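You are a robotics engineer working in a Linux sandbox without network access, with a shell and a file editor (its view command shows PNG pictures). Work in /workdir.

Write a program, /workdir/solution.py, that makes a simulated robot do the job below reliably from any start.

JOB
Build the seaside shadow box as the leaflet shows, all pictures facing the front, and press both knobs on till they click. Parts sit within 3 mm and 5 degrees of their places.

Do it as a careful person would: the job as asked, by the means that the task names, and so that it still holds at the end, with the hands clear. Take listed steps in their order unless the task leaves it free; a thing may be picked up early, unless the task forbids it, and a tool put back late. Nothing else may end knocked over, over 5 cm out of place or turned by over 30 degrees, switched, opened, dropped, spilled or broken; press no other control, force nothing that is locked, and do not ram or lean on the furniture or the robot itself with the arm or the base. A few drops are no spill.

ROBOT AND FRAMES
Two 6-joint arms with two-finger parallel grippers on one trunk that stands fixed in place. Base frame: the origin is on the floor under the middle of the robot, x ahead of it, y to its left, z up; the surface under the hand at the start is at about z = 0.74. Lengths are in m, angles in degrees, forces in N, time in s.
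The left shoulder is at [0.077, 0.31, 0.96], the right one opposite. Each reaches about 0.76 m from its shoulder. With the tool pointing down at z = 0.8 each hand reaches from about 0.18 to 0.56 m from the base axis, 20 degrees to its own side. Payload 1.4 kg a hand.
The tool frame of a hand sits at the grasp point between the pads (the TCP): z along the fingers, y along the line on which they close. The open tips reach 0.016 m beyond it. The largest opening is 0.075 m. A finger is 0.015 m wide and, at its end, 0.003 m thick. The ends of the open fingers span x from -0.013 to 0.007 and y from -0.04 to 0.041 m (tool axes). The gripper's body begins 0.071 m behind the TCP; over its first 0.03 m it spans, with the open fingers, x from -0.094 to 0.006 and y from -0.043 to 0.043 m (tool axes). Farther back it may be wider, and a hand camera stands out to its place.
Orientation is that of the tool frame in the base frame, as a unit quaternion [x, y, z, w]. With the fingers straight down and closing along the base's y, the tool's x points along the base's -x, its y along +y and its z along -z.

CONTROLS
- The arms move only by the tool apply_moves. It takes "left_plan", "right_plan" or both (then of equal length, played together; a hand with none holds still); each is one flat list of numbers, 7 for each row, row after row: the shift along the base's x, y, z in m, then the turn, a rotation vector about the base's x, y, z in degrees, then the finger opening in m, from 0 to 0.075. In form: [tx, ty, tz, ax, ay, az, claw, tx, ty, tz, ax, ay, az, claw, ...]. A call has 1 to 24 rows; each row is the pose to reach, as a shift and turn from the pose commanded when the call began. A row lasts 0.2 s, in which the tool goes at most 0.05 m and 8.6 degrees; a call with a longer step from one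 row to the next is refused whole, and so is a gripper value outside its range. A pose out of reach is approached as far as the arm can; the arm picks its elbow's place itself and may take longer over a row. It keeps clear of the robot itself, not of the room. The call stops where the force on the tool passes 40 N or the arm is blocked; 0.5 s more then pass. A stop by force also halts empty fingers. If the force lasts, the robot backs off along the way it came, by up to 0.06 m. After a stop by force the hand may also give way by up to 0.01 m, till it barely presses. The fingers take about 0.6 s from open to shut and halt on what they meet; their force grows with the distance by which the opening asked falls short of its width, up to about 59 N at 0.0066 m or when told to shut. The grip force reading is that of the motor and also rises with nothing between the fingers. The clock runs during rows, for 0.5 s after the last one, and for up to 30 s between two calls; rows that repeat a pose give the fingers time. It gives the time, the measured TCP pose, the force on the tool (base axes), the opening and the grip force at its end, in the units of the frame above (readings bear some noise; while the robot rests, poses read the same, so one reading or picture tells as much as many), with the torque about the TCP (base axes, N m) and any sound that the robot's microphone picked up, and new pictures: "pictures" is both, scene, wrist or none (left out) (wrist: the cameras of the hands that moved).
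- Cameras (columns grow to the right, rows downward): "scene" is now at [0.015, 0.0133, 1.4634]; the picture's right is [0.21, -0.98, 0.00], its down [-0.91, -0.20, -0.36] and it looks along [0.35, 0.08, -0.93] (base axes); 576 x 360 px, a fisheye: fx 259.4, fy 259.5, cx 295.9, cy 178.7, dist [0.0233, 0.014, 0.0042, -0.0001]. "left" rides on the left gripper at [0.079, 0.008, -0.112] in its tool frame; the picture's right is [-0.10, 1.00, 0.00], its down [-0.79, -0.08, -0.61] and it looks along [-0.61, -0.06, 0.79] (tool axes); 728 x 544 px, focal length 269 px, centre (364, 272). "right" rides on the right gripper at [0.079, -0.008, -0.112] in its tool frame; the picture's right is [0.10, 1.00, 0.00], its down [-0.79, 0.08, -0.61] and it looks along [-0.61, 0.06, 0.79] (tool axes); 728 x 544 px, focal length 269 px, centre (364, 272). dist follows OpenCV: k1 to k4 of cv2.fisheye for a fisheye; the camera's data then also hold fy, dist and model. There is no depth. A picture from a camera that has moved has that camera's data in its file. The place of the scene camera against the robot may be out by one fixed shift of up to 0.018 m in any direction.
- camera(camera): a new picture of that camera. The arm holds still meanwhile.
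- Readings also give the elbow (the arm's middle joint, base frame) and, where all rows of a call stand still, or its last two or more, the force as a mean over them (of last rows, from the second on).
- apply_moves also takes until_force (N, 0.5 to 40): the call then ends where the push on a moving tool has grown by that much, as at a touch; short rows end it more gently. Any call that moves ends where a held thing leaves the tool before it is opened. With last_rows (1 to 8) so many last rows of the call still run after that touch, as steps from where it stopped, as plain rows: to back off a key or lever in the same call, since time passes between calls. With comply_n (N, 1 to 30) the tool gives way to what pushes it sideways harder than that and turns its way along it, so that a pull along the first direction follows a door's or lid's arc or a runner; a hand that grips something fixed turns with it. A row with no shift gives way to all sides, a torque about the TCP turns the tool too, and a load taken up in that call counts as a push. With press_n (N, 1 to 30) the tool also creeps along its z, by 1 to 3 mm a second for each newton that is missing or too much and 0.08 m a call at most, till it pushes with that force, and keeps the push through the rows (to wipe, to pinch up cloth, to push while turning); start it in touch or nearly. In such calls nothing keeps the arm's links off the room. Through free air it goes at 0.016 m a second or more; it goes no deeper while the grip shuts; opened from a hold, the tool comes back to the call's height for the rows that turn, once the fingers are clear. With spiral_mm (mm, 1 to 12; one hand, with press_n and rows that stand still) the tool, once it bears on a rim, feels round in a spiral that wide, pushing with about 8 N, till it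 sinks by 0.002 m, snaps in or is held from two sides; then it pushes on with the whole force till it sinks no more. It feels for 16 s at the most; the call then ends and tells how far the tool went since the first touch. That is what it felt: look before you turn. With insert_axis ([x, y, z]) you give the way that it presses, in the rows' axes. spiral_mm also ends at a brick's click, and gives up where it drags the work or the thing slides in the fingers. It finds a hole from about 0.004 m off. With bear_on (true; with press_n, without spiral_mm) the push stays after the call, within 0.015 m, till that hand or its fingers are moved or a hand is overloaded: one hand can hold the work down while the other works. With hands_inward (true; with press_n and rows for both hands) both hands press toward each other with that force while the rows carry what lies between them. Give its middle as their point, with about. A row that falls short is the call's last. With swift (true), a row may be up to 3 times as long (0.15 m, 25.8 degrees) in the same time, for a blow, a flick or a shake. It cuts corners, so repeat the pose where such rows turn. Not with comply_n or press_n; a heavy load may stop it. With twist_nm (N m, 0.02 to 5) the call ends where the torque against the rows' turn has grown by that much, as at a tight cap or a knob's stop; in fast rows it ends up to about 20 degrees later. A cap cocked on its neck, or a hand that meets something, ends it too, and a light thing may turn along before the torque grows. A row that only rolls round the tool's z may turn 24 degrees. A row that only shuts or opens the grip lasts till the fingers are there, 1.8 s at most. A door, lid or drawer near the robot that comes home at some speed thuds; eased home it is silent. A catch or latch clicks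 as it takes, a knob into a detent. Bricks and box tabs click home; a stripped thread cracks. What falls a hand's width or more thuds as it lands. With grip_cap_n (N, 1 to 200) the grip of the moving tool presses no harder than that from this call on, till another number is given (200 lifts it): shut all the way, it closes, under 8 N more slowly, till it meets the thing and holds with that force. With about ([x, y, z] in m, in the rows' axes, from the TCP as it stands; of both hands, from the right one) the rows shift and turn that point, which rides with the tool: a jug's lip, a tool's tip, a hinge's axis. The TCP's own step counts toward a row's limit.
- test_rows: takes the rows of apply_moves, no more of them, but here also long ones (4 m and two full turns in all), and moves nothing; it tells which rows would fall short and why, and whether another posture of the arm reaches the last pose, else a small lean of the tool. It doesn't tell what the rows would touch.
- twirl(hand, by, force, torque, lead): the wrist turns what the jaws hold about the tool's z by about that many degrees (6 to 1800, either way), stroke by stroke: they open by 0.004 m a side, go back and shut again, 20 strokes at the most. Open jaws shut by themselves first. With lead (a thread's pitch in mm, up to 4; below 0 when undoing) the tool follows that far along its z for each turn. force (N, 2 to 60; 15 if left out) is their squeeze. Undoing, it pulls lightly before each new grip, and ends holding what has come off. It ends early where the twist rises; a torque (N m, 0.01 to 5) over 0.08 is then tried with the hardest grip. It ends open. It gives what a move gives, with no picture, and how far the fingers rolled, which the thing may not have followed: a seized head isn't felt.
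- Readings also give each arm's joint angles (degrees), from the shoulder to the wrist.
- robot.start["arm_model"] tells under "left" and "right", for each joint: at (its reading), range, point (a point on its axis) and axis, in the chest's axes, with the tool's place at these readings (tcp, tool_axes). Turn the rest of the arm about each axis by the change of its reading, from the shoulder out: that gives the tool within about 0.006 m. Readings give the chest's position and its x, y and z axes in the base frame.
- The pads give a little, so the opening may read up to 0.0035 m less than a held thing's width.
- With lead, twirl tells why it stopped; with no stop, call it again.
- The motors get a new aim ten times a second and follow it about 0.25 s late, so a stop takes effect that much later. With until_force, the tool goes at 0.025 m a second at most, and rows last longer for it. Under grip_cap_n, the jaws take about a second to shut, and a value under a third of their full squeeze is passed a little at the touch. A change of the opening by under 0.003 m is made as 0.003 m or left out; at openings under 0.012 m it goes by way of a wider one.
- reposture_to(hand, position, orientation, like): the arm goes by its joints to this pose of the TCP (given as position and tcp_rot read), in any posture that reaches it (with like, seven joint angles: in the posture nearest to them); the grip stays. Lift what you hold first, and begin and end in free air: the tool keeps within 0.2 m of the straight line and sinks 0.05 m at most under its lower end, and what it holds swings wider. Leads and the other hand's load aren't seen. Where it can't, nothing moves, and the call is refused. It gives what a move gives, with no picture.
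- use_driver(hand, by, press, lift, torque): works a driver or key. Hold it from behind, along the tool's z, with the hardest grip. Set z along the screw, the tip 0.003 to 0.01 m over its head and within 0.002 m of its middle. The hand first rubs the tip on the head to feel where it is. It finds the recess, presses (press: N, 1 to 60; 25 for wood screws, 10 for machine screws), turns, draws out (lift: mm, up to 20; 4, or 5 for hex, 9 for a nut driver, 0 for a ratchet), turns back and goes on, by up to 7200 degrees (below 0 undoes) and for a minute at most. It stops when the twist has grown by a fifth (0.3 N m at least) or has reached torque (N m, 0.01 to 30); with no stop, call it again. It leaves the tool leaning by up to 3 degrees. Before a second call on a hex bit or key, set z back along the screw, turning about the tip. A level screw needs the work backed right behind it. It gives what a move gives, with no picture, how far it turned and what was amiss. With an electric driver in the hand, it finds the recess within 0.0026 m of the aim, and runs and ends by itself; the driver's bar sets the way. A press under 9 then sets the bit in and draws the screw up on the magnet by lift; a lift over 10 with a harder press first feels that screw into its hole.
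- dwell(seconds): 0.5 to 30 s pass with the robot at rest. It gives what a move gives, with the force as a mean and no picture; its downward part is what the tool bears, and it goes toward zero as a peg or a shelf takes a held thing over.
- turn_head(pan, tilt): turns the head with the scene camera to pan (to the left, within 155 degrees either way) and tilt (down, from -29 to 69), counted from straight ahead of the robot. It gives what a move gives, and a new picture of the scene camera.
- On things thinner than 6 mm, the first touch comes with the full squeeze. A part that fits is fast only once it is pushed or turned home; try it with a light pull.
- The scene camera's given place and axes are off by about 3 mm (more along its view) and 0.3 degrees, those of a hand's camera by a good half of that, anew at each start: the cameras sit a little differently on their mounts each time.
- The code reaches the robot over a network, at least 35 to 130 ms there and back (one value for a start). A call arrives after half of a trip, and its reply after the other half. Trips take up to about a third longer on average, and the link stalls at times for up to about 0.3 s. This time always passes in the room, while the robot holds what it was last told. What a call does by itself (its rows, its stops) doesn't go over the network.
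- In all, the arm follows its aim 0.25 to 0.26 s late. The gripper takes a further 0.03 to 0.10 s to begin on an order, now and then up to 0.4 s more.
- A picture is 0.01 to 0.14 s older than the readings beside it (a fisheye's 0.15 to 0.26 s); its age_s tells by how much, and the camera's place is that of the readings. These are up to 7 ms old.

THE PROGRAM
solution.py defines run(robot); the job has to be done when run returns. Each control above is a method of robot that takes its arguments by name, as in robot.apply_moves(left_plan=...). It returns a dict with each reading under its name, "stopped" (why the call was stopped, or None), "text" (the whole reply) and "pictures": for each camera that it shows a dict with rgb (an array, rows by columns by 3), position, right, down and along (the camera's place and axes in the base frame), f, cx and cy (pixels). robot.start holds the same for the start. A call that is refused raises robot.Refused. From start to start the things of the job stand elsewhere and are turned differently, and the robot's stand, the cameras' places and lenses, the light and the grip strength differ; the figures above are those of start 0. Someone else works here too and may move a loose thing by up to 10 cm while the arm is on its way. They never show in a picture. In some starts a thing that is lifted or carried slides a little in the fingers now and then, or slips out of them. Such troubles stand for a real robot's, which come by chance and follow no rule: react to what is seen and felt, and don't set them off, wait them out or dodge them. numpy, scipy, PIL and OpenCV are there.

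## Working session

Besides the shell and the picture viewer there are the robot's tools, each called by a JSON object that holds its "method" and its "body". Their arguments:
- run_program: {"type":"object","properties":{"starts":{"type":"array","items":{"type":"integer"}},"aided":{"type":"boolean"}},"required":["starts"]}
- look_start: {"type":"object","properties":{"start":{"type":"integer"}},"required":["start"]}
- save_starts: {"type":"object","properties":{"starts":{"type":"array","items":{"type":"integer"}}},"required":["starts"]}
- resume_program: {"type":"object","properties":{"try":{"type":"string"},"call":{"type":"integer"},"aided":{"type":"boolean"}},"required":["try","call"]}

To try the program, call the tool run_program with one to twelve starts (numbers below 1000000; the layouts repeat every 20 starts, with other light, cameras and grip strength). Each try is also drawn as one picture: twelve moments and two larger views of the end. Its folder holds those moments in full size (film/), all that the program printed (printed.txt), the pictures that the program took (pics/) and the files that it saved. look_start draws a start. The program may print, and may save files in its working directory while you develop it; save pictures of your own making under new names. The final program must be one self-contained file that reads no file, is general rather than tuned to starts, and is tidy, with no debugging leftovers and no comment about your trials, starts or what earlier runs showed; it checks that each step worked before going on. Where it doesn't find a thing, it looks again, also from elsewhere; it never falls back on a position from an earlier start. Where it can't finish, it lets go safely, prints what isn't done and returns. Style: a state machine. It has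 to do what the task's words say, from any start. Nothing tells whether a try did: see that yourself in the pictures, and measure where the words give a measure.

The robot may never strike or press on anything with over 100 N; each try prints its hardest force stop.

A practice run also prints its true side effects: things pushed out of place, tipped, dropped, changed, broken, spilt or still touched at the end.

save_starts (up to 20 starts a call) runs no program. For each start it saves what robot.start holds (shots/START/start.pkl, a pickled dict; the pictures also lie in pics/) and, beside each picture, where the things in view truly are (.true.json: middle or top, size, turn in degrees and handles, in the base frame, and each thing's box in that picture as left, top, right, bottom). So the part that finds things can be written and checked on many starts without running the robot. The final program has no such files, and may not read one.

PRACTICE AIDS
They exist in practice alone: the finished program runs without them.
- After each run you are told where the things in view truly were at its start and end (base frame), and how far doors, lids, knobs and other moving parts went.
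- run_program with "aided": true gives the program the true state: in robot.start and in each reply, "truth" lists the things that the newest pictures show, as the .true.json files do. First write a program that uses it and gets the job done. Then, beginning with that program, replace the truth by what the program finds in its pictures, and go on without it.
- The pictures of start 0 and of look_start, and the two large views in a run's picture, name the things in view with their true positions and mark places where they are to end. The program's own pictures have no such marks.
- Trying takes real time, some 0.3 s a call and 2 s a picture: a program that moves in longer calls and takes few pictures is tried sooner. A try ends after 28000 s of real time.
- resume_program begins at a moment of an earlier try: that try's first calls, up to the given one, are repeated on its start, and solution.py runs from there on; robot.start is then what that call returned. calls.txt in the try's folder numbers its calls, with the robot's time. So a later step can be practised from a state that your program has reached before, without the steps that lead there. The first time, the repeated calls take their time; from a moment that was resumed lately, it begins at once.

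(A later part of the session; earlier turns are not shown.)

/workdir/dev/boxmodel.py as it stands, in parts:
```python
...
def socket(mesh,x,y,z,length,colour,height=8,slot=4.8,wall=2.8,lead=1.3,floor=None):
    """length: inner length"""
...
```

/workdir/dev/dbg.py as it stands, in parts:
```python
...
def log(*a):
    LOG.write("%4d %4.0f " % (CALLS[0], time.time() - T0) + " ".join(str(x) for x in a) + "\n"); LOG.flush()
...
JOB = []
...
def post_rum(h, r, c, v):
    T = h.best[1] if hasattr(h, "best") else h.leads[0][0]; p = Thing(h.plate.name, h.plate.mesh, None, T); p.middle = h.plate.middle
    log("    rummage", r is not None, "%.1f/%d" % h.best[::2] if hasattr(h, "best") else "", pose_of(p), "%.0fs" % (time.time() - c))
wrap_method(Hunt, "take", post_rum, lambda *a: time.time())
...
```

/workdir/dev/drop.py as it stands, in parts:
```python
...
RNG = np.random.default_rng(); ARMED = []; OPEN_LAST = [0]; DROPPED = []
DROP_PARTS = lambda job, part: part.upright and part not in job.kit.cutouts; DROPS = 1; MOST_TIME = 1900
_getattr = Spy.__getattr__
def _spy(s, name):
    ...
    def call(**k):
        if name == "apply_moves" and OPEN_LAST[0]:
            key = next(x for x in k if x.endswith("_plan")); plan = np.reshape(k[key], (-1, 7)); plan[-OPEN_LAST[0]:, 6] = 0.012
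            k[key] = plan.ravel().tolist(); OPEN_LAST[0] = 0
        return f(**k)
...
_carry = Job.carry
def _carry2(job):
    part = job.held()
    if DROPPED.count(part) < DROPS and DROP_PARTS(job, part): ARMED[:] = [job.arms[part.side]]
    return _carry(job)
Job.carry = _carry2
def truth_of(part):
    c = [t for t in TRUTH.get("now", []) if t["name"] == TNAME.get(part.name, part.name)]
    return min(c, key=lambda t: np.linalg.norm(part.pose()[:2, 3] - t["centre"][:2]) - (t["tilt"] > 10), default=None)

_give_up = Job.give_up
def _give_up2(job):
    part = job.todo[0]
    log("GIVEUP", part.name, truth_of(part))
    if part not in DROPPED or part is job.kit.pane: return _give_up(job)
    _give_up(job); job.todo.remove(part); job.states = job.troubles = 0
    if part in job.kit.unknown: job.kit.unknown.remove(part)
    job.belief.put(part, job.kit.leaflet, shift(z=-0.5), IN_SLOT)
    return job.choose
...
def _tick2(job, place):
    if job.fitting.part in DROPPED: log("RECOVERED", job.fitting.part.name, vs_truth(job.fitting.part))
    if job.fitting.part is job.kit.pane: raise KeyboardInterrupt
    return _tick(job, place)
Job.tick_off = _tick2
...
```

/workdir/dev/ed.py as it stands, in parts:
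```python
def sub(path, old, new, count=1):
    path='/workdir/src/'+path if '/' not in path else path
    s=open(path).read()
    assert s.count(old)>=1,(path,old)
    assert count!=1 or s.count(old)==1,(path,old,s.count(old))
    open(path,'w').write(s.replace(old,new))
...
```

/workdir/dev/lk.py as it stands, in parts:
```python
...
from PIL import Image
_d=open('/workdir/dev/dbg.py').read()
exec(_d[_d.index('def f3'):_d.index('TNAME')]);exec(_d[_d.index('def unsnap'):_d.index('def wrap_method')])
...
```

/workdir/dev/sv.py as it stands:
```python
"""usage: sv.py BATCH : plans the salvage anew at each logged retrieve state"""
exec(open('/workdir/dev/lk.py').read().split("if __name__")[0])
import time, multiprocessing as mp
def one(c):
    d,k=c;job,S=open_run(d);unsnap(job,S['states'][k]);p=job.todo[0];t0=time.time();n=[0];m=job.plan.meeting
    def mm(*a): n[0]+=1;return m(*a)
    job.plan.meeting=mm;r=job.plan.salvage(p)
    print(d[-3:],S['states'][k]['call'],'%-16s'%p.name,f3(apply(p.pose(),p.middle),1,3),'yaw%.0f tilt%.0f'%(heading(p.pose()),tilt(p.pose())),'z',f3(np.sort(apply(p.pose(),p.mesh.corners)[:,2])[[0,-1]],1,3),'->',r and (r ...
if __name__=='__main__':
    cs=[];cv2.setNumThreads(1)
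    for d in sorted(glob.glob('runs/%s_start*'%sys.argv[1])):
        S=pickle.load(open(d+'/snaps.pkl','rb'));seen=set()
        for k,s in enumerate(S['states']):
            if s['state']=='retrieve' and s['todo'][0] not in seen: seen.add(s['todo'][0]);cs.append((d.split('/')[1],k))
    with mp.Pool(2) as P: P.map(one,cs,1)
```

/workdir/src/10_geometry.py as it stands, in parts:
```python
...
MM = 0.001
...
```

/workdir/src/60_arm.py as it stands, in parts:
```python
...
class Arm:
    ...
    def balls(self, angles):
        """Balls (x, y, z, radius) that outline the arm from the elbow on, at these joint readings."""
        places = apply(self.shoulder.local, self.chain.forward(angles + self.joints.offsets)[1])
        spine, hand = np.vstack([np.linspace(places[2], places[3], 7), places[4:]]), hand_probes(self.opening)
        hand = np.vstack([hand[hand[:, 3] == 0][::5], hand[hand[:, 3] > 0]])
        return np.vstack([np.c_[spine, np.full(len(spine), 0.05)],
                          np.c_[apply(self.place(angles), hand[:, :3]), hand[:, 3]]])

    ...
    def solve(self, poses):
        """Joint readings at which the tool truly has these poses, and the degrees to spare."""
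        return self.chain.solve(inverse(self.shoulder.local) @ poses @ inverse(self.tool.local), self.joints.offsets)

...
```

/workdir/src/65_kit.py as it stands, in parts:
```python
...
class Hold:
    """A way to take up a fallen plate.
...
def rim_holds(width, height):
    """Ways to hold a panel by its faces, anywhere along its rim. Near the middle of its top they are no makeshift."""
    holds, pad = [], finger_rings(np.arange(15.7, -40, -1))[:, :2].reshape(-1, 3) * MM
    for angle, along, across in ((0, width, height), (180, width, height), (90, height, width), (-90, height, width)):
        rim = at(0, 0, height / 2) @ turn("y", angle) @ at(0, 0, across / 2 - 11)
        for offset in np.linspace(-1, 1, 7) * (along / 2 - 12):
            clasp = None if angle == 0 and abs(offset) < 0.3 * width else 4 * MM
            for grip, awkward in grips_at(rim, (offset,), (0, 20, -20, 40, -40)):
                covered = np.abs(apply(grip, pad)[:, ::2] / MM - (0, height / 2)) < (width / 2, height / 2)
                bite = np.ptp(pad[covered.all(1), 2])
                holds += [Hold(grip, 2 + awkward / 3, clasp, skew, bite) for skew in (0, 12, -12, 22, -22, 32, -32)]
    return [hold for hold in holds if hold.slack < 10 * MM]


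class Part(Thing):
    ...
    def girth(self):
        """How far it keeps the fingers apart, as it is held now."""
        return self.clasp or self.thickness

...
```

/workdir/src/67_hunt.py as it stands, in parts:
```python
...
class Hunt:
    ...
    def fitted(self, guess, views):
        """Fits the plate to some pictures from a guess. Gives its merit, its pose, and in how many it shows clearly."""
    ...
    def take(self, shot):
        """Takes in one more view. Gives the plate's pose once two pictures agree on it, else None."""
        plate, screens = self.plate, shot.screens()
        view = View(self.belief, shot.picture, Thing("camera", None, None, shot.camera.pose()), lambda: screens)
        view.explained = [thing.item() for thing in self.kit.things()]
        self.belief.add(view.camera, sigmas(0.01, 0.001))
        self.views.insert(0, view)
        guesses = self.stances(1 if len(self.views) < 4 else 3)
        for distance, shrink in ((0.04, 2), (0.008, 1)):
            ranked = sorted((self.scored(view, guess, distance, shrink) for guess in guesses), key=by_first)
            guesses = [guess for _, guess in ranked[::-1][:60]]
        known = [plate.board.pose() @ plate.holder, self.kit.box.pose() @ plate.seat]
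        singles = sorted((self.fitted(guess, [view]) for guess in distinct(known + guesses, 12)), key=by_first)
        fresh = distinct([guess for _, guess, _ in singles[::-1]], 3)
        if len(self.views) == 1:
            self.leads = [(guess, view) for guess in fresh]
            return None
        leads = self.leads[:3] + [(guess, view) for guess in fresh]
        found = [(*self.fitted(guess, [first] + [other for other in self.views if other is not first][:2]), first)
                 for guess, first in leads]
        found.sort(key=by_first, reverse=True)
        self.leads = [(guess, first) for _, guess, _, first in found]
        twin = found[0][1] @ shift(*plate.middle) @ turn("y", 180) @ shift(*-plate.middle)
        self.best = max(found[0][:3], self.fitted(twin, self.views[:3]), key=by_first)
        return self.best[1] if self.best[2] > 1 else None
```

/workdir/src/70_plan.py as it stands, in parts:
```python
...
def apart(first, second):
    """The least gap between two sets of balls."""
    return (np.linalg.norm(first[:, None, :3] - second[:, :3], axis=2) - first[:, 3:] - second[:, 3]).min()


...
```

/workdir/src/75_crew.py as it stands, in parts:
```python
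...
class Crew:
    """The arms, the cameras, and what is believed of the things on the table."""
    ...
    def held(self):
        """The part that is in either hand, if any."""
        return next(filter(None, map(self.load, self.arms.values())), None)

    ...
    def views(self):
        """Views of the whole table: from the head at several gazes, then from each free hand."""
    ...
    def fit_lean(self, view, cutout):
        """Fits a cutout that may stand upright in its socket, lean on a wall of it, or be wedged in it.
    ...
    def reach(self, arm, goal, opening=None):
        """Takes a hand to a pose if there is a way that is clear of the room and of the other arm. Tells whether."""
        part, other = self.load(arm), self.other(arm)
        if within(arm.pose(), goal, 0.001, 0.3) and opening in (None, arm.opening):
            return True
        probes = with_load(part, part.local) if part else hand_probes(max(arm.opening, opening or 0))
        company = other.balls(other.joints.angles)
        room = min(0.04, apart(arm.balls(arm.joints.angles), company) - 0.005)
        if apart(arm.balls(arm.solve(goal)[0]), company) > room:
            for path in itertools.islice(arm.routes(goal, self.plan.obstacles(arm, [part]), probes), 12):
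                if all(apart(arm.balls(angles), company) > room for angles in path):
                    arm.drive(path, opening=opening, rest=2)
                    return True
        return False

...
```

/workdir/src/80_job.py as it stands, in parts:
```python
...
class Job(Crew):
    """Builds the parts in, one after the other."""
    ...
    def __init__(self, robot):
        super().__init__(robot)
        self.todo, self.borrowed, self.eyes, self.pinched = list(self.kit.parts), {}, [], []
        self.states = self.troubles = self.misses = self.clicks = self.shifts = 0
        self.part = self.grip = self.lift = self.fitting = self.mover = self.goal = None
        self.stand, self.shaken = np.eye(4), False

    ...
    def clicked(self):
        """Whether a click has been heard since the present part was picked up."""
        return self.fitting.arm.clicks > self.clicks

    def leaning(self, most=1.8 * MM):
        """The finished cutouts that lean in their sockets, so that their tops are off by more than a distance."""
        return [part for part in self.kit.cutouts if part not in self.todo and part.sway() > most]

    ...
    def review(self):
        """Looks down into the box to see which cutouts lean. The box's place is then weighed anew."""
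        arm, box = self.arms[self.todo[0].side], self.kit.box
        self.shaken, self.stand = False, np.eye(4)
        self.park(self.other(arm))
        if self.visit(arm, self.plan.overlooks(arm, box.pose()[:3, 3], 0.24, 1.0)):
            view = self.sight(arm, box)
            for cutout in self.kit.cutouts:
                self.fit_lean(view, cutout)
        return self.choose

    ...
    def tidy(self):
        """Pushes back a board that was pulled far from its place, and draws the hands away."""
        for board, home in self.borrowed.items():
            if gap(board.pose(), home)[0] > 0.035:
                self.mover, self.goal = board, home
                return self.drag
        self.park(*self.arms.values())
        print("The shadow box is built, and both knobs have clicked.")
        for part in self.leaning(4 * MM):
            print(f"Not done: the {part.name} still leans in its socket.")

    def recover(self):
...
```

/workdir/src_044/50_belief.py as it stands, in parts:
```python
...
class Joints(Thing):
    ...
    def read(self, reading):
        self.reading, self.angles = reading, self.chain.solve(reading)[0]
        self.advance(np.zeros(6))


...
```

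```bash
cd /workdir; cp -r src src_045; python3 dev/sv.py 045 2>&1 | sort | cut -c1-200 > /tmp/sv_a.txt; python3 - <<'E'
exec(open('/workdir/dev/ed.py').read())
sub('65_kit.py','''"""Ways to hold a panel by its faces, anywhere along its rim. Near the middle of its top they are no makeshift."""''','''"""Ways to hold a panel by its faces, anywhere along its rim."""''')
sub('65_kit.py','''            clasp = None if angle == 0 and abs(offset) < 0.3 * width else 4 * MM
''','')
sub('65_kit.py','Hold(grip, 2 + awkward / 3, clasp, skew, bite)','Hold(grip, 2 + awkward / 3, 4 * MM, skew, bite)')
E
python3 dev/sv.py 045 2>&1 | sort | cut -c1-200 > /tmp/sv_b.txt; paste -d'\n' /tmp/sv_a.txt /tmp/sv_b.txt | sed 's/ z (/ z(/' | awk 'NR%2==1{a=$0; print substr(a,1,200)} NR%2==0{i=index($0,"->"); print "      " substr($0,i)}'
```

```text
223 313 left side panel  (0.425 0.174 0.758) yaw-82 tilt79 z(0.747 0.769) -> ('left', '(0 0 79)', 'z(0.00 0.00 -1.00)', None, 'skew 22', 'open 0.022') meetings 0 1s
      -> None meetings 30 4s
223 403 right side panel (0.524 0.262 0.755) yaw-76 tilt77 z(0.740 0.770) -> ('right', '(-25 0 81)', 'z(-0.34 0.00 -0.94)', None, 'skew 12', 'open 0.026') meetings 0 1s
      -> None meetings 30 3s
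223 475 sky              (0.419 -0.257 0.746) yaw87 tilt89 z(0.740 0.753) -> None meetings 0 1s
      -> None meetings 0 1s
224 334 left side panel  (0.464 0.166 0.747) yaw-27 tilt85 z(0.740 0.754) -> None meetings 0 1s
      -> None meetings 0 1s
224 363 right side panel (0.546 0.196 0.754) yaw-144 tilt75 z(0.740 0.768) -> ('left', '(13 0 79)', 'z(0.00 0.00 -1.00)', None, 'skew 12', 'open 0.020') meetings 0 1s
      -> ('left', '(38 0 82)', 'z(-0.64 0.00 -0.77)', 0.004, 'skew 22', 'open 0.023') meetings 28 3s
224 448 sky              (0.486 -0.066 0.790) yaw-93 tilt4 z(0.740 0.839) -> ('right', '(0 0 68)', 'z(-0.26 0.00 -0.97)', None, 'skew 0', 'open 0.024') meetings 0 2s
      -> ('right', '(0 0 68)', 'z(-0.26 0.00 -0.97)', None, 'skew 0', 'open 0.024') meetings 0 2s
225 384 right side panel (0.391 0.322 0.758) yaw-86 tilt80 z(0.747 0.768) -> ('left', '(-41 0 78)', 'z(0.94 0.00 0.34)', 0.004, 'skew 22', 'open 0.017') meetings 1 1s
      -> ('left', '(-41 0 78)', 'z(0.94 0.00 0.34)', 0.004, 'skew 22', 'open 0.017') meetings 1 1s
225 466 sky              (0.401 -0.156 0.750) yaw-117 tilt90 z(0.740 0.761) -> ('right', '(65 0 45)', 'z(-1.00 0.00 -0.00)', 0.004, 'skew 22', 'open 0.014') meetings 1 1s
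      -> ('right', '(65 0 45)', 'z(-1.00 0.00 -0.00)', 0.004, 'skew 22', 'open 0.014') meetings 1 1s
225 576 pane             (0.313 -0.126 0.765) yaw-15 tilt59 z(0.740 0.790) -> ('left', '(0 0 81)', 'z(0.34 0.00 -0.94)', None, 'skew 32', 'open 0.025') meetings 0 1s
      -> None meetings 4 1s
226 329 left side panel  (0.355 0.050 0.753) yaw-163 tilt92 z(0.740 0.766) -> None meetings 18 2s
      -> None meetings 18 2s
226 356 right side panel (0.590 0.223 0.757) yaw-88 tilt76 z(0.745 0.770) -> ('left', '(0 0 79)', 'z(0.00 0.00 -1.00)', None, 'skew 12', 'open 0.026') meetings 0 1s
      -> None meetings 30 3s
226 442 sky              (0.578 -0.153 0.743) yaw-51 tilt89 z(0.739 0.746) -> None meetings 0 1s
      -> None meetings 0 1s
226 470 pane             (0.539 -0.256 0.746) yaw-50 tilt91 z(0.740 0.753) -> None meetings 0 1s
      -> None meetings 0 1s
227 355 right side panel (0.445 0.189 0.758) yaw-131 tilt80 z(0.740 0.776) -> ('left', '(25 0 79)', 'z(0.00 0.00 -1.00)', None, 'skew 22', 'open 0.028') meetings 0 1s
      -> ('right', '(42 0 67)', 'z(-0.77 -0.00 -0.64)', 0.004, 'skew 22', 'open 0.029') meetings 3 1s
227 450 sky              (0.413 -0.165 0.746) yaw-33 tilt92 z(0.740 0.751) -> None meetings 0 1s
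      -> None meetings 0 1s
227 478 pane             (0.434 -0.279 0.759) yaw-71 tilt103 z(0.743 0.775) -> ('right', '(0 0 11)', 'z(-0.00 0.00 1.00)', 0.004, 'skew 22', 'open 0.022') meetings 1 1s
      -> ('right', '(0 0 11)', 'z(-0.00 0.00 1.00)', 0.004, 'skew 22', 'open 0.022') meetings 1 1s
228 365 right side panel (0.457 0.382 0.757) yaw-95 tilt79 z(0.747 0.768) -> ('left', '(0 0 79)', 'z(0.00 0.00 -1.00)', None, 'skew 22', 'open 0.022') meetings 0 1s
      -> ('left', '(38 0 82)', 'z(-0.64 0.00 -0.77)', 0.004, 'skew 22', 'open 0.026') meetings 28 3s
228 449 sky              (0.423 -0.112 0.800) yaw-160 tilt23 z(0.740 0.859) -> ('left', '(0 0 68)', 'z(-0.26 0.00 -0.97)', None, 'skew 0', 'open 0.024') meetings 0 4s
      -> ('left', '(0 0 68)', 'z(-0.26 0.00 -0.97)', None, 'skew 0', 'open 0.024') meetings 0 5s
228 583 pane             (0.511 -0.157 0.760) yaw-93 tilt90 z(0.758 0.763) -> ('left', '(-65 0 34)', 'z(1.00 0.00 -0.00)', 0.004, 'skew 22', 'open 0.028') meetings 1 1s
      -> ('left', '(-65 0 34)', 'z(1.00 0.00 -0.00)', 0.004, 'skew 22', 'open 0.028') meetings 1 1s
229 342 left side panel  (0.451 0.341 0.758) yaw16 tilt90 z(0.756 0.760) -> ('left', '(-25 0 81)', 'z(0.34 0.00 -0.94)', None, 'skew 32', 'open 0.017') meetings 4 1s
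      -> ('left', '(-39 0 56)', 'z(1.00 0.00 -0.00)', 0.004, 'skew 32', 'open 0.016') meetings 10 2s
229 412 right side panel (0.524 0.080 0.742) yaw-153 tilt90 z(0.740 0.745) -> None meetings 0 1s
      -> None meetings 0 1s
229 439 sky              (0.520 -0.293 0.792) yaw-93 tilt41 z(0.755 0.828) -> ('right', '(43 0 79)', 'z(0.00 0.00 -1.00)', None, 'skew 0', 'open 0.024') meetings 0 3s
      -> ('left', '(-67 0 34)', 'z(0.94 0.00 -0.34)', 0.004, 'skew 12', 'open 0.028') meetings 1 3s
229 583 pane             (0.504 -0.072 0.742) yaw-113 tilt90 z(0.740 0.745) -> None meetings 0 1s
      -> None meetings 0 1s
230 336 left side panel  (0.334 0.053 0.756) yaw-121 tilt90 z(0.753 0.760) -> ('left', '(-38 0 8)', 'z(0.64 0.00 0.77)', 0.004, 'skew 22', 'open 0.015') meetings 1 1s
      -> ('left', '(-38 0 8)', 'z(0.64 0.00 0.77)', 0.004, 'skew 22', 'open 0.015') meetings 1 1s
230 417 right side panel (0.510 0.265 0.758) yaw-89 tilt79 z(0.747 0.768) -> ('right', '(41 0 67)', 'z(-0.94 0.00 0.34)', 0.004, 'skew 32', 'open 0.017') meetings 1 1s
      -> ('right', '(41 0 67)', 'z(-0.94 0.00 0.34)', 0.004, 'skew 32', 'open 0.017') meetings 1 1s
230 536 sky              (0.472 0.052 0.748) yaw-16 tilt85 z(0.740 0.757) -> None meetings 0 1s
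      -> None meetings 0 1s
230 560 pane             (0.555 -0.393 0.761) yaw-88 tilt90 z(0.759 0.764) -> ('right', '(-67 0 34)', 'z(0.94 0.00 0.34)', 0.004, 'skew 22', 'open 0.017') meetings 1 1s
      -> ('right', '(-67 0 34)', 'z(0.94 0.00 0.34)', 0.004, 'skew 22', 'open 0.017') meetings 1 1s
```

```bash
cd /workdir; cp src_045/65_kit.py src/65_kit.py; python3 - <<'E'
exec(open('/workdir/dev/ed.py').read())
sub('75_crew.py','''        if apart(arm.balls(arm.solve(goal)[0]), company) > room:
''','''        target, spare = arm.solve(goal)
        if spare > -1 and apart(arm.balls(target), company) > room:
''')
sub('80_job.py','''self.todo, self.borrowed, self.eyes, self.pinched = list(self.kit.parts), {}, [], []''','''self.todo, self.borrowed, self.eyes, self.pinched, self.gone = list(self.kit.parts), {}, [], [], []''')
sub('80_job.py','''        """Looks down into the box to see which cutouts lean. The box's place is then weighed anew."""''','''        """Looks down into the box to see which cutouts lean or are gone. The box's place is then weighed anew."""''')
sub('80_job.py','''            for cutout in self.kit.cutouts:
                self.fit_lean(view, cutout)
''','''            self.gone = [cutout for cutout in self.kit.cutouts if self.fit_lean(view, cutout) is None]
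''')
sub('80_job.py','''        print("The shadow box is built, and both knobs have clicked.")
        for part in self.leaning(4 * MM):
            print(f"Not done: the {part.name} still leans in its socket.")
''','''        flaws = [f"Not done: the {part.name} still leans in its socket." for part in self.leaning(4 * MM)]
        flaws += [f"Not done: the {part.name} was not seen in its socket any more." for part in self.gone]
        print("\\n".join(flaws) or "The shadow box is built, and both knobs have clicked.")
''')
sub('67_hunt.py','''        self.best = max(found[0][:3], self.fitted(twin, self.views[:3]), key=by_first)
        return self.best[1] if self.best[2] > 1 else None
''','''        _, place, shown = max(found[0][:3], self.fitted(twin, self.views[:3]), key=by_first)
        return place if shown > 1 else None
''')
s=open('/workdir/dev/dbg.py').read()
s=s.replace('''T = h.best[1] if hasattr(h, "best") else h.leads[0][0]''','''T = r if r is not None else h.leads[0][0]''').replace('''"%.1f/%d" % h.best[::2] if hasattr(h, "best") else "", ''','')
open('/workdir/dev/dbg.py','w').write(s)
s=open('/workdir/dev/drop.py').read()
s=s.replace('DROP_PARTS = lambda job, part: part.upright and part not in job.kit.cutouts; DROPS = 1; MOST_TIME = 1900','DROP_PARTS = lambda job, part: not part.upright; DROPS = 2; MOST_TIME = 2400')
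s=s.replace('''    if job.fitting.part is job.kit.pane: raise KeyboardInterrupt
''','')
s=s.replace('''if part not in DROPPED or part is job.kit.pane: return _give_up(job)''','''if part not in DROPPED or part is job.kit.lid or len(job.todo) == 1: return _give_up(job)''')
s=s.replace('''    return _carry(job)
Job.carry''','''    return _carry(job)
Job.carry''')
s=s.replace('''plan[-OPEN_LAST[0]:, 6] = 0.012''','''plan[-OPEN_LAST[0]:, 6] = JOB[0].held().girth() + 0.008''')
s+='''
_views = Crew.views
def _views2(job):
    for view in _views(job):
        if DROPPED and job.todo and job.todo[0] in job.kit.unknown: log("FELL", job.todo[0].name, truth_of(job.todo[0]))
        yield view
Crew.views = _views2
'''
open('/workdir/dev/drop.py','w').write(s)
E
awk 'length>120' src/*.py; ./build.sh dev/dbg.py dev/drop.py
```

```text
3290 solution.py
```

{"method": "run_program", "body": {"starts": [231,232,233,234,235,236,237,238,239,240], "aided": true}}

```text
start 231: the program ran to its end; ended at 1525 s after 732 calls; force stops 0; side effects: none; picture: runs/046_start231/film.png
truly, at the start (base frame, m): shadow box frame middle [0.479, -0.038, 0.8], turned -143.0 degrees; surf cutout middle [0.331, 0.301, 0.76], turned -86.0 degrees; beach hut cutout middle [0.342, 0.155, 0.77], turned -86.0 degrees; boat cutout middle [0.397, 0.159, 0.778], turned -86.0 degrees; wave cutout middle [0.386, 0.305, 0.765], turned -86.0 degrees; pier cutout middle [0.445, 0.323, 0.778], turned -86.0 degrees; lighthouse cutout middle [0.458, 0.153, 0.791], turned -86.0 degrees; big wheel cutout middle [0.452, 0.233, 0.791], turned -86.0 degrees; striped side panel middle [0.521, 0.319, 0.792], turned -86.0 degrees; striped side panel middle [0.53, 0.188, 0.792], turned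 -86.0 degrees; sky panel middle [0.55, -0.315, 0.792], turned -88.0 degrees; clear pane middle [0.495, -0.317, 0.792], turned -88.0 degrees; top frame middle [0.368, -0.277, 0.767], turned 148.0 degrees; corner knob middle [0.383, -0.443, 0.756], turned 168.0 degrees; corner knob middle [0.525, -0.453, 0.756], turned 142.0 degrees; cutout board middle [0.441, 0.247, 0.75], turned -86.0 degrees
truly, at the end (base frame, m): shadow box frame middle [0.376, -0.03, 0.8], turned -136.0 degrees; surf cutout middle [0.351, -0.004, 0.766], turned -136.0 degrees; beach hut cutout middle [0.39, 0.008, 0.776], turned -136.0 degrees; boat cutout middle [0.337, -0.044, 0.784], turned -136.0 degrees; wave cutout middle [0.377, -0.03, 0.771], turned -136.0 degrees; pier cutout middle [0.412, -0.021, 0.784], turned -136.0 degrees; lighthouse cutout middle [0.356, -0.078, 0.797], turned -136.0 degrees; big wheel cutout middle [0.399, -0.059, 0.797], turned -136.0 degrees; striped side panel middle [0.317, -0.087, 0.798], turned -46.0 degrees; striped side panel middle [0.435, 0.027, 0.798], turned -46.0 degrees; sky panel middle [0.415, -0.07, 0.798], turned -136.0 degrees; clear pane middle [0.337, 0.011, 0.798], turned -136.0 degrees; top frame middle [0.376, -0.03, 0.858], turned -136.0 degrees; corner knob middle [0.396, 0.065, 0.859], turned -144.0 degrees; panel board middle [0.436, -0.349, 0.75], turned -88.0 degrees; red tape gun middle [0.449, -0.678, 0.769], turned 0.0 degrees
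Trouble: injected drop.
Trouble: injected drop.
Trouble: injected drop.
Trouble: injected drop.
Trouble: the back knob is not in sight.
Trouble: the back knob is not in sight.
Trouble: the back knob is not in sight.
Trouble: the back knob is not in sight.
Trouble: the fingers closed to 20.8 mm on the back knob.
Trouble: the back knob is not in sight.
Not done: back knob.
left: 1 real 1177 s

start 232: the program ran to its end; ended at 1407 s after 686 calls; force stops 0; side effects: none; picture: runs/046_start232/film.png
truly, at the start (base frame, m): shadow box frame middle [0.496, -0.003, 0.8], turned -161.0 degrees; surf cutout middle [0.34, 0.369, 0.76], turned -88.0 degrees; beach hut cutout middle [0.345, 0.222, 0.77], turned -88.0 degrees; boat cutout middle [0.4, 0.224, 0.778], turned -88.0 degrees; wave cutout middle [0.395, 0.371, 0.765], turned -88.0 degrees; pier cutout middle [0.455, 0.386, 0.778], turned -88.0 degrees; lighthouse cutout middle [0.461, 0.216, 0.791], turned -88.0 degrees; big wheel cutout middle [0.458, 0.296, 0.791], turned -88.0 degrees; striped side panel middle [0.53, 0.38, 0.792], turned -88.0 degrees; striped side panel middle [0.535, 0.248, 0.792], turned -88.0 degrees; sky panel middle [0.531, -0.314, 0.792], turned -93.0 degrees; clear pane middle [0.476, -0.311, 0.792], turned -93.0 degrees; top frame middle [0.316, -0.233, 0.765], turned 9.0 degrees; corner knob middle [0.323, -0.437, 0.756], turned -93.0 degrees; corner knob middle [0.372, -0.457, 0.756], turned -25.0 degrees; panel board middle [0.414, -0.337, 0.75], turned -93.0 degrees
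truly, at the end (base frame, m): shadow box frame middle [0.377, 0.01, 0.8], turned -136.0 degrees; surf cutout middle [0.351, 0.036, 0.766], turned -135.0 degrees; beach hut cutout middle [0.39, 0.047, 0.776], turned -136.0 degrees; boat cutout middle [0.338, -0.004, 0.784], turned -136.0 degrees; wave cutout middle [0.377, 0.009, 0.771], turned -136.0 degrees; pier cutout middle [0.413, 0.019, 0.784], turned -136.0 degrees; lighthouse cutout middle [0.357, -0.039, 0.797], turned -136.0 degrees; big wheel cutout middle [0.4, -0.019, 0.797], turned -136.0 degrees; striped side panel middle [0.318, -0.048, 0.798], turned 134.0 degrees; striped side panel middle [0.435, 0.068, 0.798], turned -46.0 degrees; sky panel middle [0.416, -0.031, 0.798], turned -136.0 degrees; clear pane middle [0.337, 0.05, 0.798], turned -136.0 degrees; top frame middle [0.377, 0.01, 0.858], turned 44.0 degrees; corner knob middle [0.396, 0.105, 0.859], turned 162.0 degrees; corner knob middle [0.357, -0.085, 0.859], turned -111.0 degrees; panel board middle [0.414, -0.337, 0.75], turned -93.0 degrees
Trouble: injected drop.
Trouble: injected drop.
Trouble: injected drop.
Trouble: injected drop.
Trouble: injected drop.
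Trouble: injected drop.
The shadow box is built, and both knobs have clicked.
left: 0 real 1160 s

start 233: the program ran to its end; ended at 1083 s after 508 calls; force stops 0; side effects: none; picture: runs/046_start233/film.png
truly, at the start (base frame, m): shadow box frame middle [0.45, 0.072, 0.8], turned -158.0 degrees; surf cutout middle [0.322, 0.386, 0.76], turned -87.0 degrees; beach hut cutout middle [0.328, 0.239, 0.77], turned -87.0 degrees; boat cutout middle [0.383, 0.242, 0.778], turned -87.0 degrees; wave cutout middle [0.377, 0.388, 0.765], turned -87.0 degrees; pier cutout middle [0.436, 0.404, 0.778], turned -87.0 degrees; lighthouse cutout middle [0.444, 0.234, 0.791], turned -87.0 degrees; big wheel cutout middle [0.44, 0.314, 0.791], turned -87.0 degrees; striped side panel middle [0.511, 0.399, 0.792], turned -87.0 degrees; striped side panel middle [0.517, 0.267, 0.792], turned -87.0 degrees; sky panel middle [0.517, -0.189, 0.792], turned -91.0 degrees; clear pane middle [0.462, -0.189, 0.792], turned -91.0 degrees; top frame middle [0.298, -0.149, 0.765], turned 84.0 degrees; corner knob middle [0.316, -0.322, 0.756], turned -91.0 degrees; corner knob middle [0.41, -0.307, 0.756], turned -78.0 degrees; cutout board middle [0.429, 0.329, 0.75], turned -87.0 degrees
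truly, at the end (base frame, m): shadow box frame middle [0.329, 0.059, 0.8], turned -99.0 degrees; surf cutout middle [0.293, 0.065, 0.766], turned -99.0 degrees; beach hut cutout middle [0.318, 0.098, 0.776], turned -99.0 degrees; boat cutout middle [0.304, 0.025, 0.784], turned -99.0 degrees; wave cutout middle [0.33, 0.06, 0.771], turned -99.0 degrees; pier cutout middle [0.352, 0.088, 0.784], turned -99.0 degrees; lighthouse cutout middle [0.342, 0.009, 0.797], turned -99.0 degrees; big wheel cutout middle [0.365, 0.05, 0.797], turned -100.0 degrees; striped side panel middle [0.316, -0.022, 0.798], turned 171.0 degrees; striped side panel middle [0.342, 0.141, 0.798], turned 171.0 degrees; sky panel middle [0.385, 0.051, 0.798], turned -99.0 degrees; clear pane middle [0.273, 0.069, 0.798], turned -99.0 degrees; top frame middle [0.373, 0.003, 0.844], turned 43.0 degrees; corner knob middle [0.316, -0.322, 0.756], turned -91.0 degrees; corner knob middle [0.41, -0.307, 0.756], turned -78.0 degrees; cutout board middle [0.429, 0.329, 0.75], turned -87.0 degrees
Trouble: injected drop.
Trouble: the top frame cannot be reached.
Trouble: the top frame is not in sight.
Trouble: the top frame is not in sight.
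Trouble: the top frame is not in sight.
Trouble: there is no place for the box at which the top frame goes in.
Not done: top frame, front knob, back knob.
left: 3 real 943 s

start 234: the program ran to its end; ended at 1193 s after 560 calls; force stops 0; side effects: none; picture: runs/046_start234/film.png
truly, at the start (base frame, m): shadow box frame middle [0.458, -0.132, 0.8], turned 50.0 degrees; surf cutout middle [0.327, 0.278, 0.76], turned -92.0 degrees; beach hut cutout middle [0.321, 0.131, 0.77], turned -92.0 degrees; boat cutout middle [0.376, 0.129, 0.778], turned -92.0 degrees; wave cutout middle [0.382, 0.276, 0.765], turned -92.0 degrees; pier cutout middle [0.442, 0.286, 0.778], turned -92.0 degrees; lighthouse cutout middle [0.435, 0.116, 0.791], turned -92.0 degrees; big wheel cutout middle [0.439, 0.196, 0.791], turned -92.0 degrees; striped side panel middle [0.517, 0.274, 0.792], turned -92.0 degrees; striped side panel middle [0.512, 0.142, 0.792], turned -92.0 degrees; sky panel middle [0.538, -0.412, 0.792], turned -88.0 degrees; clear pane middle [0.483, -0.414, 0.792], turned -88.0 degrees; top frame middle [0.308, -0.432, 0.767], turned 80.0 degrees; corner knob middle [0.444, -0.566, 0.756], turned -177.0 degrees; corner knob middle [0.495, -0.546, 0.756], turned 161.0 degrees; cutout board middle [0.429, 0.212, 0.75], turned -92.0 degrees
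truly, at the end (base frame, m): shadow box frame middle [0.352, -0.059, 0.8], turned 53.0 degrees; surf cutout middle [0.38, -0.08, 0.766], turned 53.0 degrees; beach hut cutout middle [0.344, -0.098, 0.776], turned 53.0 degrees; boat cutout middle [0.389, -0.038, 0.784], turned 52.0 degrees; wave cutout middle [0.351, -0.058, 0.771], turned 53.0 degrees; pier cutout middle [0.318, -0.073, 0.784], turned 53.0 degrees; lighthouse cutout middle [0.364, -0.008, 0.797], turned 53.0 degrees; big wheel cutout middle [0.325, -0.033, 0.797], turned 53.0 degrees; striped side panel middle [0.402, 0.007, 0.798], turned 143.0 degrees; striped side panel middle [0.302, -0.124, 0.798], turned -37.0 degrees; sky panel middle [0.307, -0.025, 0.798], turned 53.0 degrees; clear pane middle [0.397, -0.093, 0.798], turned 53.0 degrees; top frame middle [0.352, -0.166, 0.805], turned -163.0 degrees; corner knob middle [0.444, -0.566, 0.756], turned -177.0 degrees; corner knob middle [0.495, -0.546, 0.756], turned 161.0 degrees; panel board middle [0.424, -0.446, 0.75], turned -88.0 degrees
Trouble: injected drop.
Trouble: the top frame is not in sight.
Trouble: the top frame is not in sight.
Trouble: the top frame is not in sight.
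Trouble: the top frame is not in sight.
Trouble: the top frame is not in sight.
Not done: top frame, front knob, back knob.
left: 3 real 1026 s

start 235: the program ran to its end; ended at 1710 s after 810 calls; force stops 0; side effects: none; picture: runs/046_start235/film.png
truly, at the start (base frame, m): shadow box frame middle [0.511, -0.026, 0.8], turned -19.0 degrees; surf cutout middle [0.373, 0.321, 0.76], turned -87.0 degrees; beach hut cutout middle [0.38, 0.175, 0.77], turned -87.0 degrees; boat cutout middle [0.435, 0.177, 0.778], turned -87.0 degrees; wave cutout middle [0.427, 0.324, 0.765], turned -87.0 degrees; pier cutout middle [0.487, 0.34, 0.778], turned -87.0 degrees; lighthouse cutout middle [0.495, 0.17, 0.791], turned -87.0 degrees; big wheel cutout middle [0.491, 0.25, 0.791], turned -87.0 degrees; striped side panel middle [0.562, 0.335, 0.792], turned -87.0 degrees; striped side panel middle [0.569, 0.203, 0.792], turned -87.0 degrees; sky panel middle [0.605, -0.3, 0.792], turned -90.0 degrees; clear pane middle [0.55, -0.3, 0.792], turned -90.0 degrees; top frame middle [0.407, -0.244, 0.761], turned -7.0 degrees; corner knob middle [0.412, -0.416, 0.756], turned -23.0 degrees; corner knob middle [0.566, -0.418, 0.756], turned 48.0 degrees; panel board middle [0.49, -0.33, 0.75], turned -90.0 degrees
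truly, at the end (base frame, m): shadow box frame middle [0.398, -0.011, 0.8], turned -112.0 degrees; surf cutout middle [0.364, 0.003, 0.766], turned -112.0 degrees; boat cutout middle [0.368, -0.04, 0.784], turned -112.0 degrees; wave cutout middle [0.399, -0.011, 0.771], turned -112.0 degrees; pier cutout middle [0.427, 0.011, 0.784], turned -112.0 degrees; lighthouse cutout middle [0.4, -0.063, 0.797], turned -112.0 degrees; big wheel cutout middle [0.431, -0.028, 0.797], turned -112.0 degrees; striped side panel middle [0.368, -0.087, 0.798], turned 158.0 degrees; striped side panel middle [0.428, 0.066, 0.798], turned -22.0 degrees; sky panel middle [0.45, -0.032, 0.798], turned -112.0 degrees; clear pane middle [0.345, 0.01, 0.798], turned -112.0 degrees; top frame middle [0.398, -0.01, 0.858], turned 68.0 degrees; corner knob middle [0.367, 0.063, 0.86], turned -25.0 degrees; panel board middle [0.455, -0.329, 0.75], turned -91.0 degrees; cutout board middle [0.481, 0.265, 0.75], turned -87.0 degrees; red tape gun middle [0.499, -0.678, 0.769], turned 0.0 degrees
Trouble: injected drop.
Trouble: injected drop.
Trouble: injected drop.
Trouble: injected drop.
Trouble: the front knob is not in sight.
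Trouble: the front knob is not in sight.
Trouble: the front knob is not seen in its place.
Trouble: not in sight: back knob.
Not done: front knob, back knob.
Trouble: injected drop.
Trouble: not in sight: back knob.
Trouble: the back knob is not in sight.
Trouble: the back knob is not in sight.
Trouble: the back knob is not in sight.
Trouble: the back knob is not in sight.
Not done: back knob.
left: 1 real 1292 s

start 236: the program ran to its end; ended at 1340 s after 647 calls; force stops 0; side effects: none; picture: runs/046_start236/film.png
truly, at the start (base frame, m): shadow box frame middle [0.494, -0.031, 0.8], turned -92.0 degrees; surf cutout middle [0.339, 0.337, 0.76], turned -94.0 degrees; beach hut cutout middle [0.328, 0.191, 0.77], turned -94.0 degrees; boat cutout middle [0.383, 0.187, 0.778], turned -94.0 degrees; wave cutout middle [0.393, 0.333, 0.765], turned -94.0 degrees; pier cutout middle [0.454, 0.342, 0.778], turned -94.0 degrees; lighthouse cutout middle [0.442, 0.173, 0.791], turned -94.0 degrees; big wheel cutout middle [0.448, 0.252, 0.791], turned -94.0 degrees; striped side panel middle [0.528, 0.328, 0.792], turned -94.0 degrees; striped side panel middle [0.519, 0.196, 0.792], turned -94.0 degrees; sky panel middle [0.531, -0.339, 0.792], turned -93.0 degrees; clear pane middle [0.476, -0.337, 0.792], turned -93.0 degrees; top frame middle [0.356, -0.332, 0.77], turned -93.0 degrees; corner knob middle [0.381, -0.448, 0.756], turned 53.0 degrees; corner knob middle [0.425, -0.452, 0.756], turned -111.0 degrees; panel board middle [0.415, -0.364, 0.75], turned -93.0 degrees
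truly, at the end (base frame, m): shadow box frame middle [0.366, -0.018, 0.8], turned -121.0 degrees; surf cutout middle [0.335, 0.001, 0.766], turned -121.0 degrees; beach hut cutout middle [0.37, 0.022, 0.776], turned -121.0 degrees; boat cutout middle [0.332, -0.041, 0.784], turned -121.0 degrees; wave cutout middle [0.367, -0.018, 0.771], turned -121.0 degrees; pier cutout middle [0.398, 0.0, 0.784], turned -121.0 degrees; lighthouse cutout middle [0.359, -0.069, 0.797], turned -121.0 degrees; big wheel cutout middle [0.395, -0.04, 0.797], turned -121.0 degrees; striped side panel middle [0.324, -0.088, 0.798], turned 149.0 degrees; striped side panel middle [0.408, 0.053, 0.798], turned -31.0 degrees; sky panel middle [0.413, -0.047, 0.798], turned -121.0 degrees; clear pane middle [0.317, 0.012, 0.798], turned -121.0 degrees; top frame middle [0.365, -0.017, 0.858], turned 59.0 degrees; corner knob middle [0.371, -0.115, 0.859], turned 16.0 degrees; corner knob middle [0.36, 0.079, 0.859], turned -25.0 degrees; panel board middle [0.415, -0.364, 0.75], turned -93.0 degrees
Trouble: injected drop.
Trouble: injected drop.
Trouble: injected drop.
Trouble: injected drop.
Trouble: injected drop.
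Trouble: injected drop.
The shadow box is built, and both knobs have clicked.
left: 0 real 1111 s

start 237: the program ran to its end; ended at 1123 s after 529 calls; force stops 0; side effects: none; picture: runs/046_start237/film.png
truly, at the start (base frame, m): shadow box frame middle [0.458, -0.071, 0.8], turned -119.0 degrees; surf cutout middle [0.334, 0.277, 0.76], turned -96.0 degrees; beach hut cutout middle [0.319, 0.131, 0.77], turned -96.0 degrees; boat cutout middle [0.374, 0.125, 0.778], turned -96.0 degrees; wave cutout middle [0.389, 0.272, 0.765], turned -96.0 degrees; pier cutout middle [0.45, 0.279, 0.778], turned -96.0 degrees; lighthouse cutout middle [0.433, 0.109, 0.791], turned -96.0 degrees; big wheel cutout middle [0.441, 0.189, 0.791], turned -96.0 degrees; striped side panel middle [0.523, 0.262, 0.792], turned -96.0 degrees; striped side panel middle [0.51, 0.131, 0.792], turned -96.0 degrees; sky panel middle [0.528, -0.359, 0.792], turned -85.0 degrees; clear pane middle [0.473, -0.363, 0.792], turned -85.0 degrees; top frame middle [0.336, -0.359, 0.77], turned -120.0 degrees; corner knob middle [0.451, -0.494, 0.756], turned -152.0 degrees; corner knob middle [0.521, -0.501, 0.756], turned 177.0 degrees; cutout board middle [0.432, 0.205, 0.75], turned -96.0 degrees
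truly, at the end (base frame, m): shadow box frame middle [0.356, -0.061, 0.8], turned -121.0 degrees; surf cutout middle [0.325, -0.042, 0.766], turned -121.0 degrees; beach hut cutout middle [0.36, -0.021, 0.776], turned -120.0 degrees; boat cutout middle [0.323, -0.084, 0.784], turned -121.0 degrees; wave cutout middle [0.357, -0.061, 0.771], turned -121.0 degrees; pier cutout middle [0.389, -0.043, 0.784], turned -121.0 degrees; lighthouse cutout middle [0.35, -0.113, 0.797], turned -121.0 degrees; big wheel cutout middle [0.386, -0.083, 0.797], turned -121.0 degrees; striped side panel middle [0.315, -0.132, 0.798], turned 149.0 degrees; striped side panel middle [0.399, 0.01, 0.798], turned -31.0 degrees; sky panel middle [0.405, -0.089, 0.798], turned -121.0 degrees; clear pane middle [0.308, -0.032, 0.798], turned -121.0 degrees; top frame middle [0.452, -0.2, 0.754], turned -146.0 degrees; corner knob middle [0.451, -0.494, 0.756], turned -152.0 degrees; corner knob middle [0.521, -0.501, 0.756], turned 177.0 degrees; panel board middle [0.416, -0.398, 0.75], turned -85.0 degrees
Trouble: injected drop.
Trouble: injected drop.
Trouble: the top frame is not in sight.
Trouble: the top frame is not in sight.
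Trouble: the top frame is not in sight.
Trouble: the top frame is not in sight.
Not done: top frame, front knob, back knob.
left: 3 real 935 s

start 238: the program ran to its end; ended at 1308 s after 665 calls; force stops 0; side effects: none; picture: runs/046_start238/film.png
truly, at the start (base frame, m): shadow box frame middle [0.37, -0.02, 0.8], turned -5.0 degrees; surf cutout middle [0.284, 0.354, 0.76], turned -94.0 degrees; beach hut cutout middle [0.273, 0.207, 0.77], turned -94.0 degrees; boat cutout middle [0.328, 0.203, 0.778], turned -94.0 degrees; wave cutout middle [0.339, 0.35, 0.765], turned -94.0 degrees; pier cutout middle [0.4, 0.358, 0.778], turned -94.0 degrees; lighthouse cutout middle [0.387, 0.188, 0.791], turned -94.0 degrees; big wheel cutout middle [0.393, 0.268, 0.791], turned -94.0 degrees; striped side panel middle [0.474, 0.343, 0.792], turned -94.0 degrees; striped side panel middle [0.464, 0.211, 0.792], turned -94.0 degrees; sky panel middle [0.491, -0.32, 0.792], turned -81.0 degrees; clear pane middle [0.437, -0.329, 0.792], turned -81.0 degrees; top frame middle [0.282, -0.322, 0.767], turned -167.0 degrees; corner knob middle [0.34, -0.473, 0.756], turned 116.0 degrees; corner knob middle [0.41, -0.478, 0.756], turned 69.0 degrees; cutout board middle [0.384, 0.284, 0.75], turned -94.0 degrees
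truly, at the end (base frame, m): shadow box frame middle [0.369, -0.019, 0.8], turned -5.0 degrees; surf cutout middle [0.366, -0.055, 0.766], turned -5.0 degrees; beach hut cutout middle [0.331, -0.032, 0.776], turned -5.0 degrees; boat cutout middle [0.405, -0.039, 0.784], turned -5.0 degrees; wave cutout middle [0.369, -0.018, 0.771], turned -5.0 degrees; pier cutout middle [0.339, 0.003, 0.784], turned -6.0 degrees; lighthouse cutout middle [0.419, -0.003, 0.797], turned -5.0 degrees; big wheel cutout middle [0.376, 0.018, 0.797], turned -5.0 degrees; striped side panel middle [0.451, -0.026, 0.798], turned 85.0 degrees; striped side panel middle [0.287, -0.011, 0.798], turned -95.0 degrees; sky panel middle [0.375, 0.037, 0.798], turned -5.0 degrees; clear pane middle [0.364, -0.075, 0.798], turned -5.0 degrees; top frame middle [0.369, -0.019, 0.858], turned 175.0 degrees; corner knob middle [0.34, -0.374, 0.757], turned 32.0 degrees; corner knob middle [0.465, -0.404, 0.756], turned 90.0 degrees; panel board middle [0.383, -0.368, 0.75], turned -81.0 degrees
Trouble: injected drop.
Trouble: injected drop.
Trouble: injected drop.
Trouble: injected drop.
Trouble: the fingers closed to 21.1 mm on the front knob.
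Trouble: the fingers closed to 21.2 mm on the front knob.
Trouble: the fingers closed to 20.8 mm on the front knob.
Trouble: the fingers closed to 20.7 mm on the front knob.
Not done: front knob, back knob.
Trouble: injected drop.
Trouble: injected drop.
Trouble: the back knob is not in sight.
Trouble: the back knob is not in sight.
Trouble: the back knob is not in sight.
Trouble: the back knob is not in sight.
Not done: back knob.
left: 1 real 1033 s

start 239: the program ran to its end; ended at 1053 s after 534 calls; force stops 0; side effects: none; picture: runs/046_start239/film.png
truly, at the start (base frame, m): shadow box frame middle [0.584, 0.059, 0.8], turned -89.0 degrees; surf cutout middle [0.393, 0.393, 0.76], turned -90.0 degrees; beach hut cutout middle [0.392, 0.246, 0.77], turned -90.0 degrees; boat cutout middle [0.447, 0.245, 0.778], turned -90.0 degrees; wave cutout middle [0.448, 0.392, 0.765], turned -90.0 degrees; pier cutout middle [0.508, 0.405, 0.778], turned -90.0 degrees; lighthouse cutout middle [0.507, 0.235, 0.791], turned -90.0 degrees; big wheel cutout middle [0.508, 0.315, 0.791], turned -90.0 degrees; striped side panel middle [0.582, 0.264, 0.792], turned -90.0 degrees; sky panel middle [0.575, -0.234, 0.792], turned -92.0 degrees; clear pane middle [0.52, -0.232, 0.792], turned -92.0 degrees; top frame middle [0.384, -0.154, 0.761], turned 173.0 degrees; corner knob middle [0.43, -0.353, 0.756], turned 103.0 degrees; corner knob middle [0.52, -0.37, 0.756], turned -56.0 degrees; cutout board middle [0.498, 0.33, 0.75], turned -90.0 degrees; panel board middle [0.459, -0.26, 0.75], turned -92.0 degrees
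truly, at the end (base frame, m): shadow box frame middle [0.382, 0.033, 0.8], turned -90.0 degrees; surf cutout middle [0.346, 0.033, 0.766], turned -90.0 degrees; beach hut cutout middle [0.365, 0.069, 0.776], turned -89.0 degrees; boat cutout middle [0.368, -0.005, 0.784], turned -90.0 degrees; wave cutout middle [0.383, 0.033, 0.771], turned -90.0 degrees; pier cutout middle [0.401, 0.065, 0.784], turned -90.0 degrees; lighthouse cutout middle [0.404, -0.015, 0.797], turned -89.0 degrees; big wheel cutout middle [0.419, 0.03, 0.797], turned -90.0 degrees; striped side panel middle [0.383, -0.049, 0.798], turned -180.0 degrees; striped side panel middle [0.382, 0.116, 0.798], turned 0.0 degrees; sky panel middle [0.438, 0.034, 0.798], turned -90.0 degrees; clear pane middle [0.326, 0.032, 0.798], turned -90.0 degrees; top frame middle [0.373, -0.101, 0.806], turned -180.0 degrees; corner knob middle [0.416, -0.353, 0.756], turned 103.0 degrees; corner knob middle [0.506, -0.37, 0.756], turned -56.0 degrees; cutout board middle [0.461, 0.331, 0.75], turned -90.0 degrees
Trouble: injected drop.
Trouble: injected drop.
Trouble: the top frame is not in sight.
Trouble: the top frame cannot be reached.
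Trouble: the top frame cannot be reached.
Trouble: the top frame cannot be reached.
Not done: top frame, front knob, back knob.
left: 3 real 913 s

start 240: the program ran to its end; ended at 1155 s after 554 calls; force stops 0; side effects: none; picture: runs/046_start240/film.png
truly, at the start (base frame, m): shadow box frame middle [0.357, -0.117, 0.8], turned 119.0 degrees; surf cutout middle [0.278, 0.306, 0.76], turned -92.0 degrees; beach hut cutout middle [0.274, 0.159, 0.77], turned -92.0 degrees; boat cutout middle [0.329, 0.157, 0.778], turned -92.0 degrees; wave cutout middle [0.333, 0.304, 0.765], turned -92.0 degrees; pier cutout middle [0.394, 0.316, 0.778], turned -92.0 degrees; lighthouse cutout middle [0.389, 0.146, 0.791], turned -92.0 degrees; big wheel cutout middle [0.391, 0.226, 0.791], turned -92.0 degrees; striped side panel middle [0.468, 0.305, 0.792], turned -92.0 degrees; striped side panel middle [0.465, 0.173, 0.792], turned -92.0 degrees; sky panel middle [0.501, -0.368, 0.792], turned -91.0 degrees; clear pane middle [0.446, -0.367, 0.792], turned -91.0 degrees; top frame middle [0.304, -0.344, 0.77], turned 141.0 degrees; corner knob middle [0.301, -0.481, 0.756], turned 65.0 degrees; corner knob middle [0.464, -0.497, 0.756], turned 167.0 degrees; cutout board middle [0.382, 0.241, 0.75], turned -92.0 degrees
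truly, at the end (base frame, m): shadow box frame middle [0.334, -0.056, 0.8], turned 38.0 degrees; surf cutout middle [0.356, -0.084, 0.766], turned 38.0 degrees; beach hut cutout middle [0.316, -0.091, 0.776], turned 38.0 degrees; boat cutout middle [0.375, -0.046, 0.784], turned 37.0 degrees; wave cutout middle [0.334, -0.055, 0.771], turned 38.0 degrees; pier cutout middle [0.297, -0.06, 0.784], turned 38.0 degrees; lighthouse cutout middle [0.359, -0.01, 0.797], turned 37.0 degrees; big wheel cutout middle [0.315, -0.024, 0.797], turned 38.0 degrees; striped side panel middle [0.4, -0.006, 0.798], turned 127.0 degrees; striped side panel middle [0.269, -0.106, 0.798], turned -52.0 degrees; sky panel middle [0.3, -0.011, 0.798], turned 38.0 degrees; clear pane middle [0.368, -0.1, 0.798], turned 38.0 degrees; top frame middle [0.339, -0.145, 0.804], turned -155.0 degrees; corner knob middle [0.301, -0.481, 0.756], turned 65.0 degrees; corner knob middle [0.464, -0.497, 0.756], turned 167.0 degrees; panel board middle [0.386, -0.396, 0.75], turned -91.0 degrees
Trouble: injected drop.
Trouble: injected drop.
Trouble: the top frame is not in sight.
Trouble: the top frame is not in sight.
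Trouble: the top frame cannot be reached.
Trouble: the top frame cannot be reached.
Not done: top frame, front knob, back knob.
left: 3 real 980 s
```

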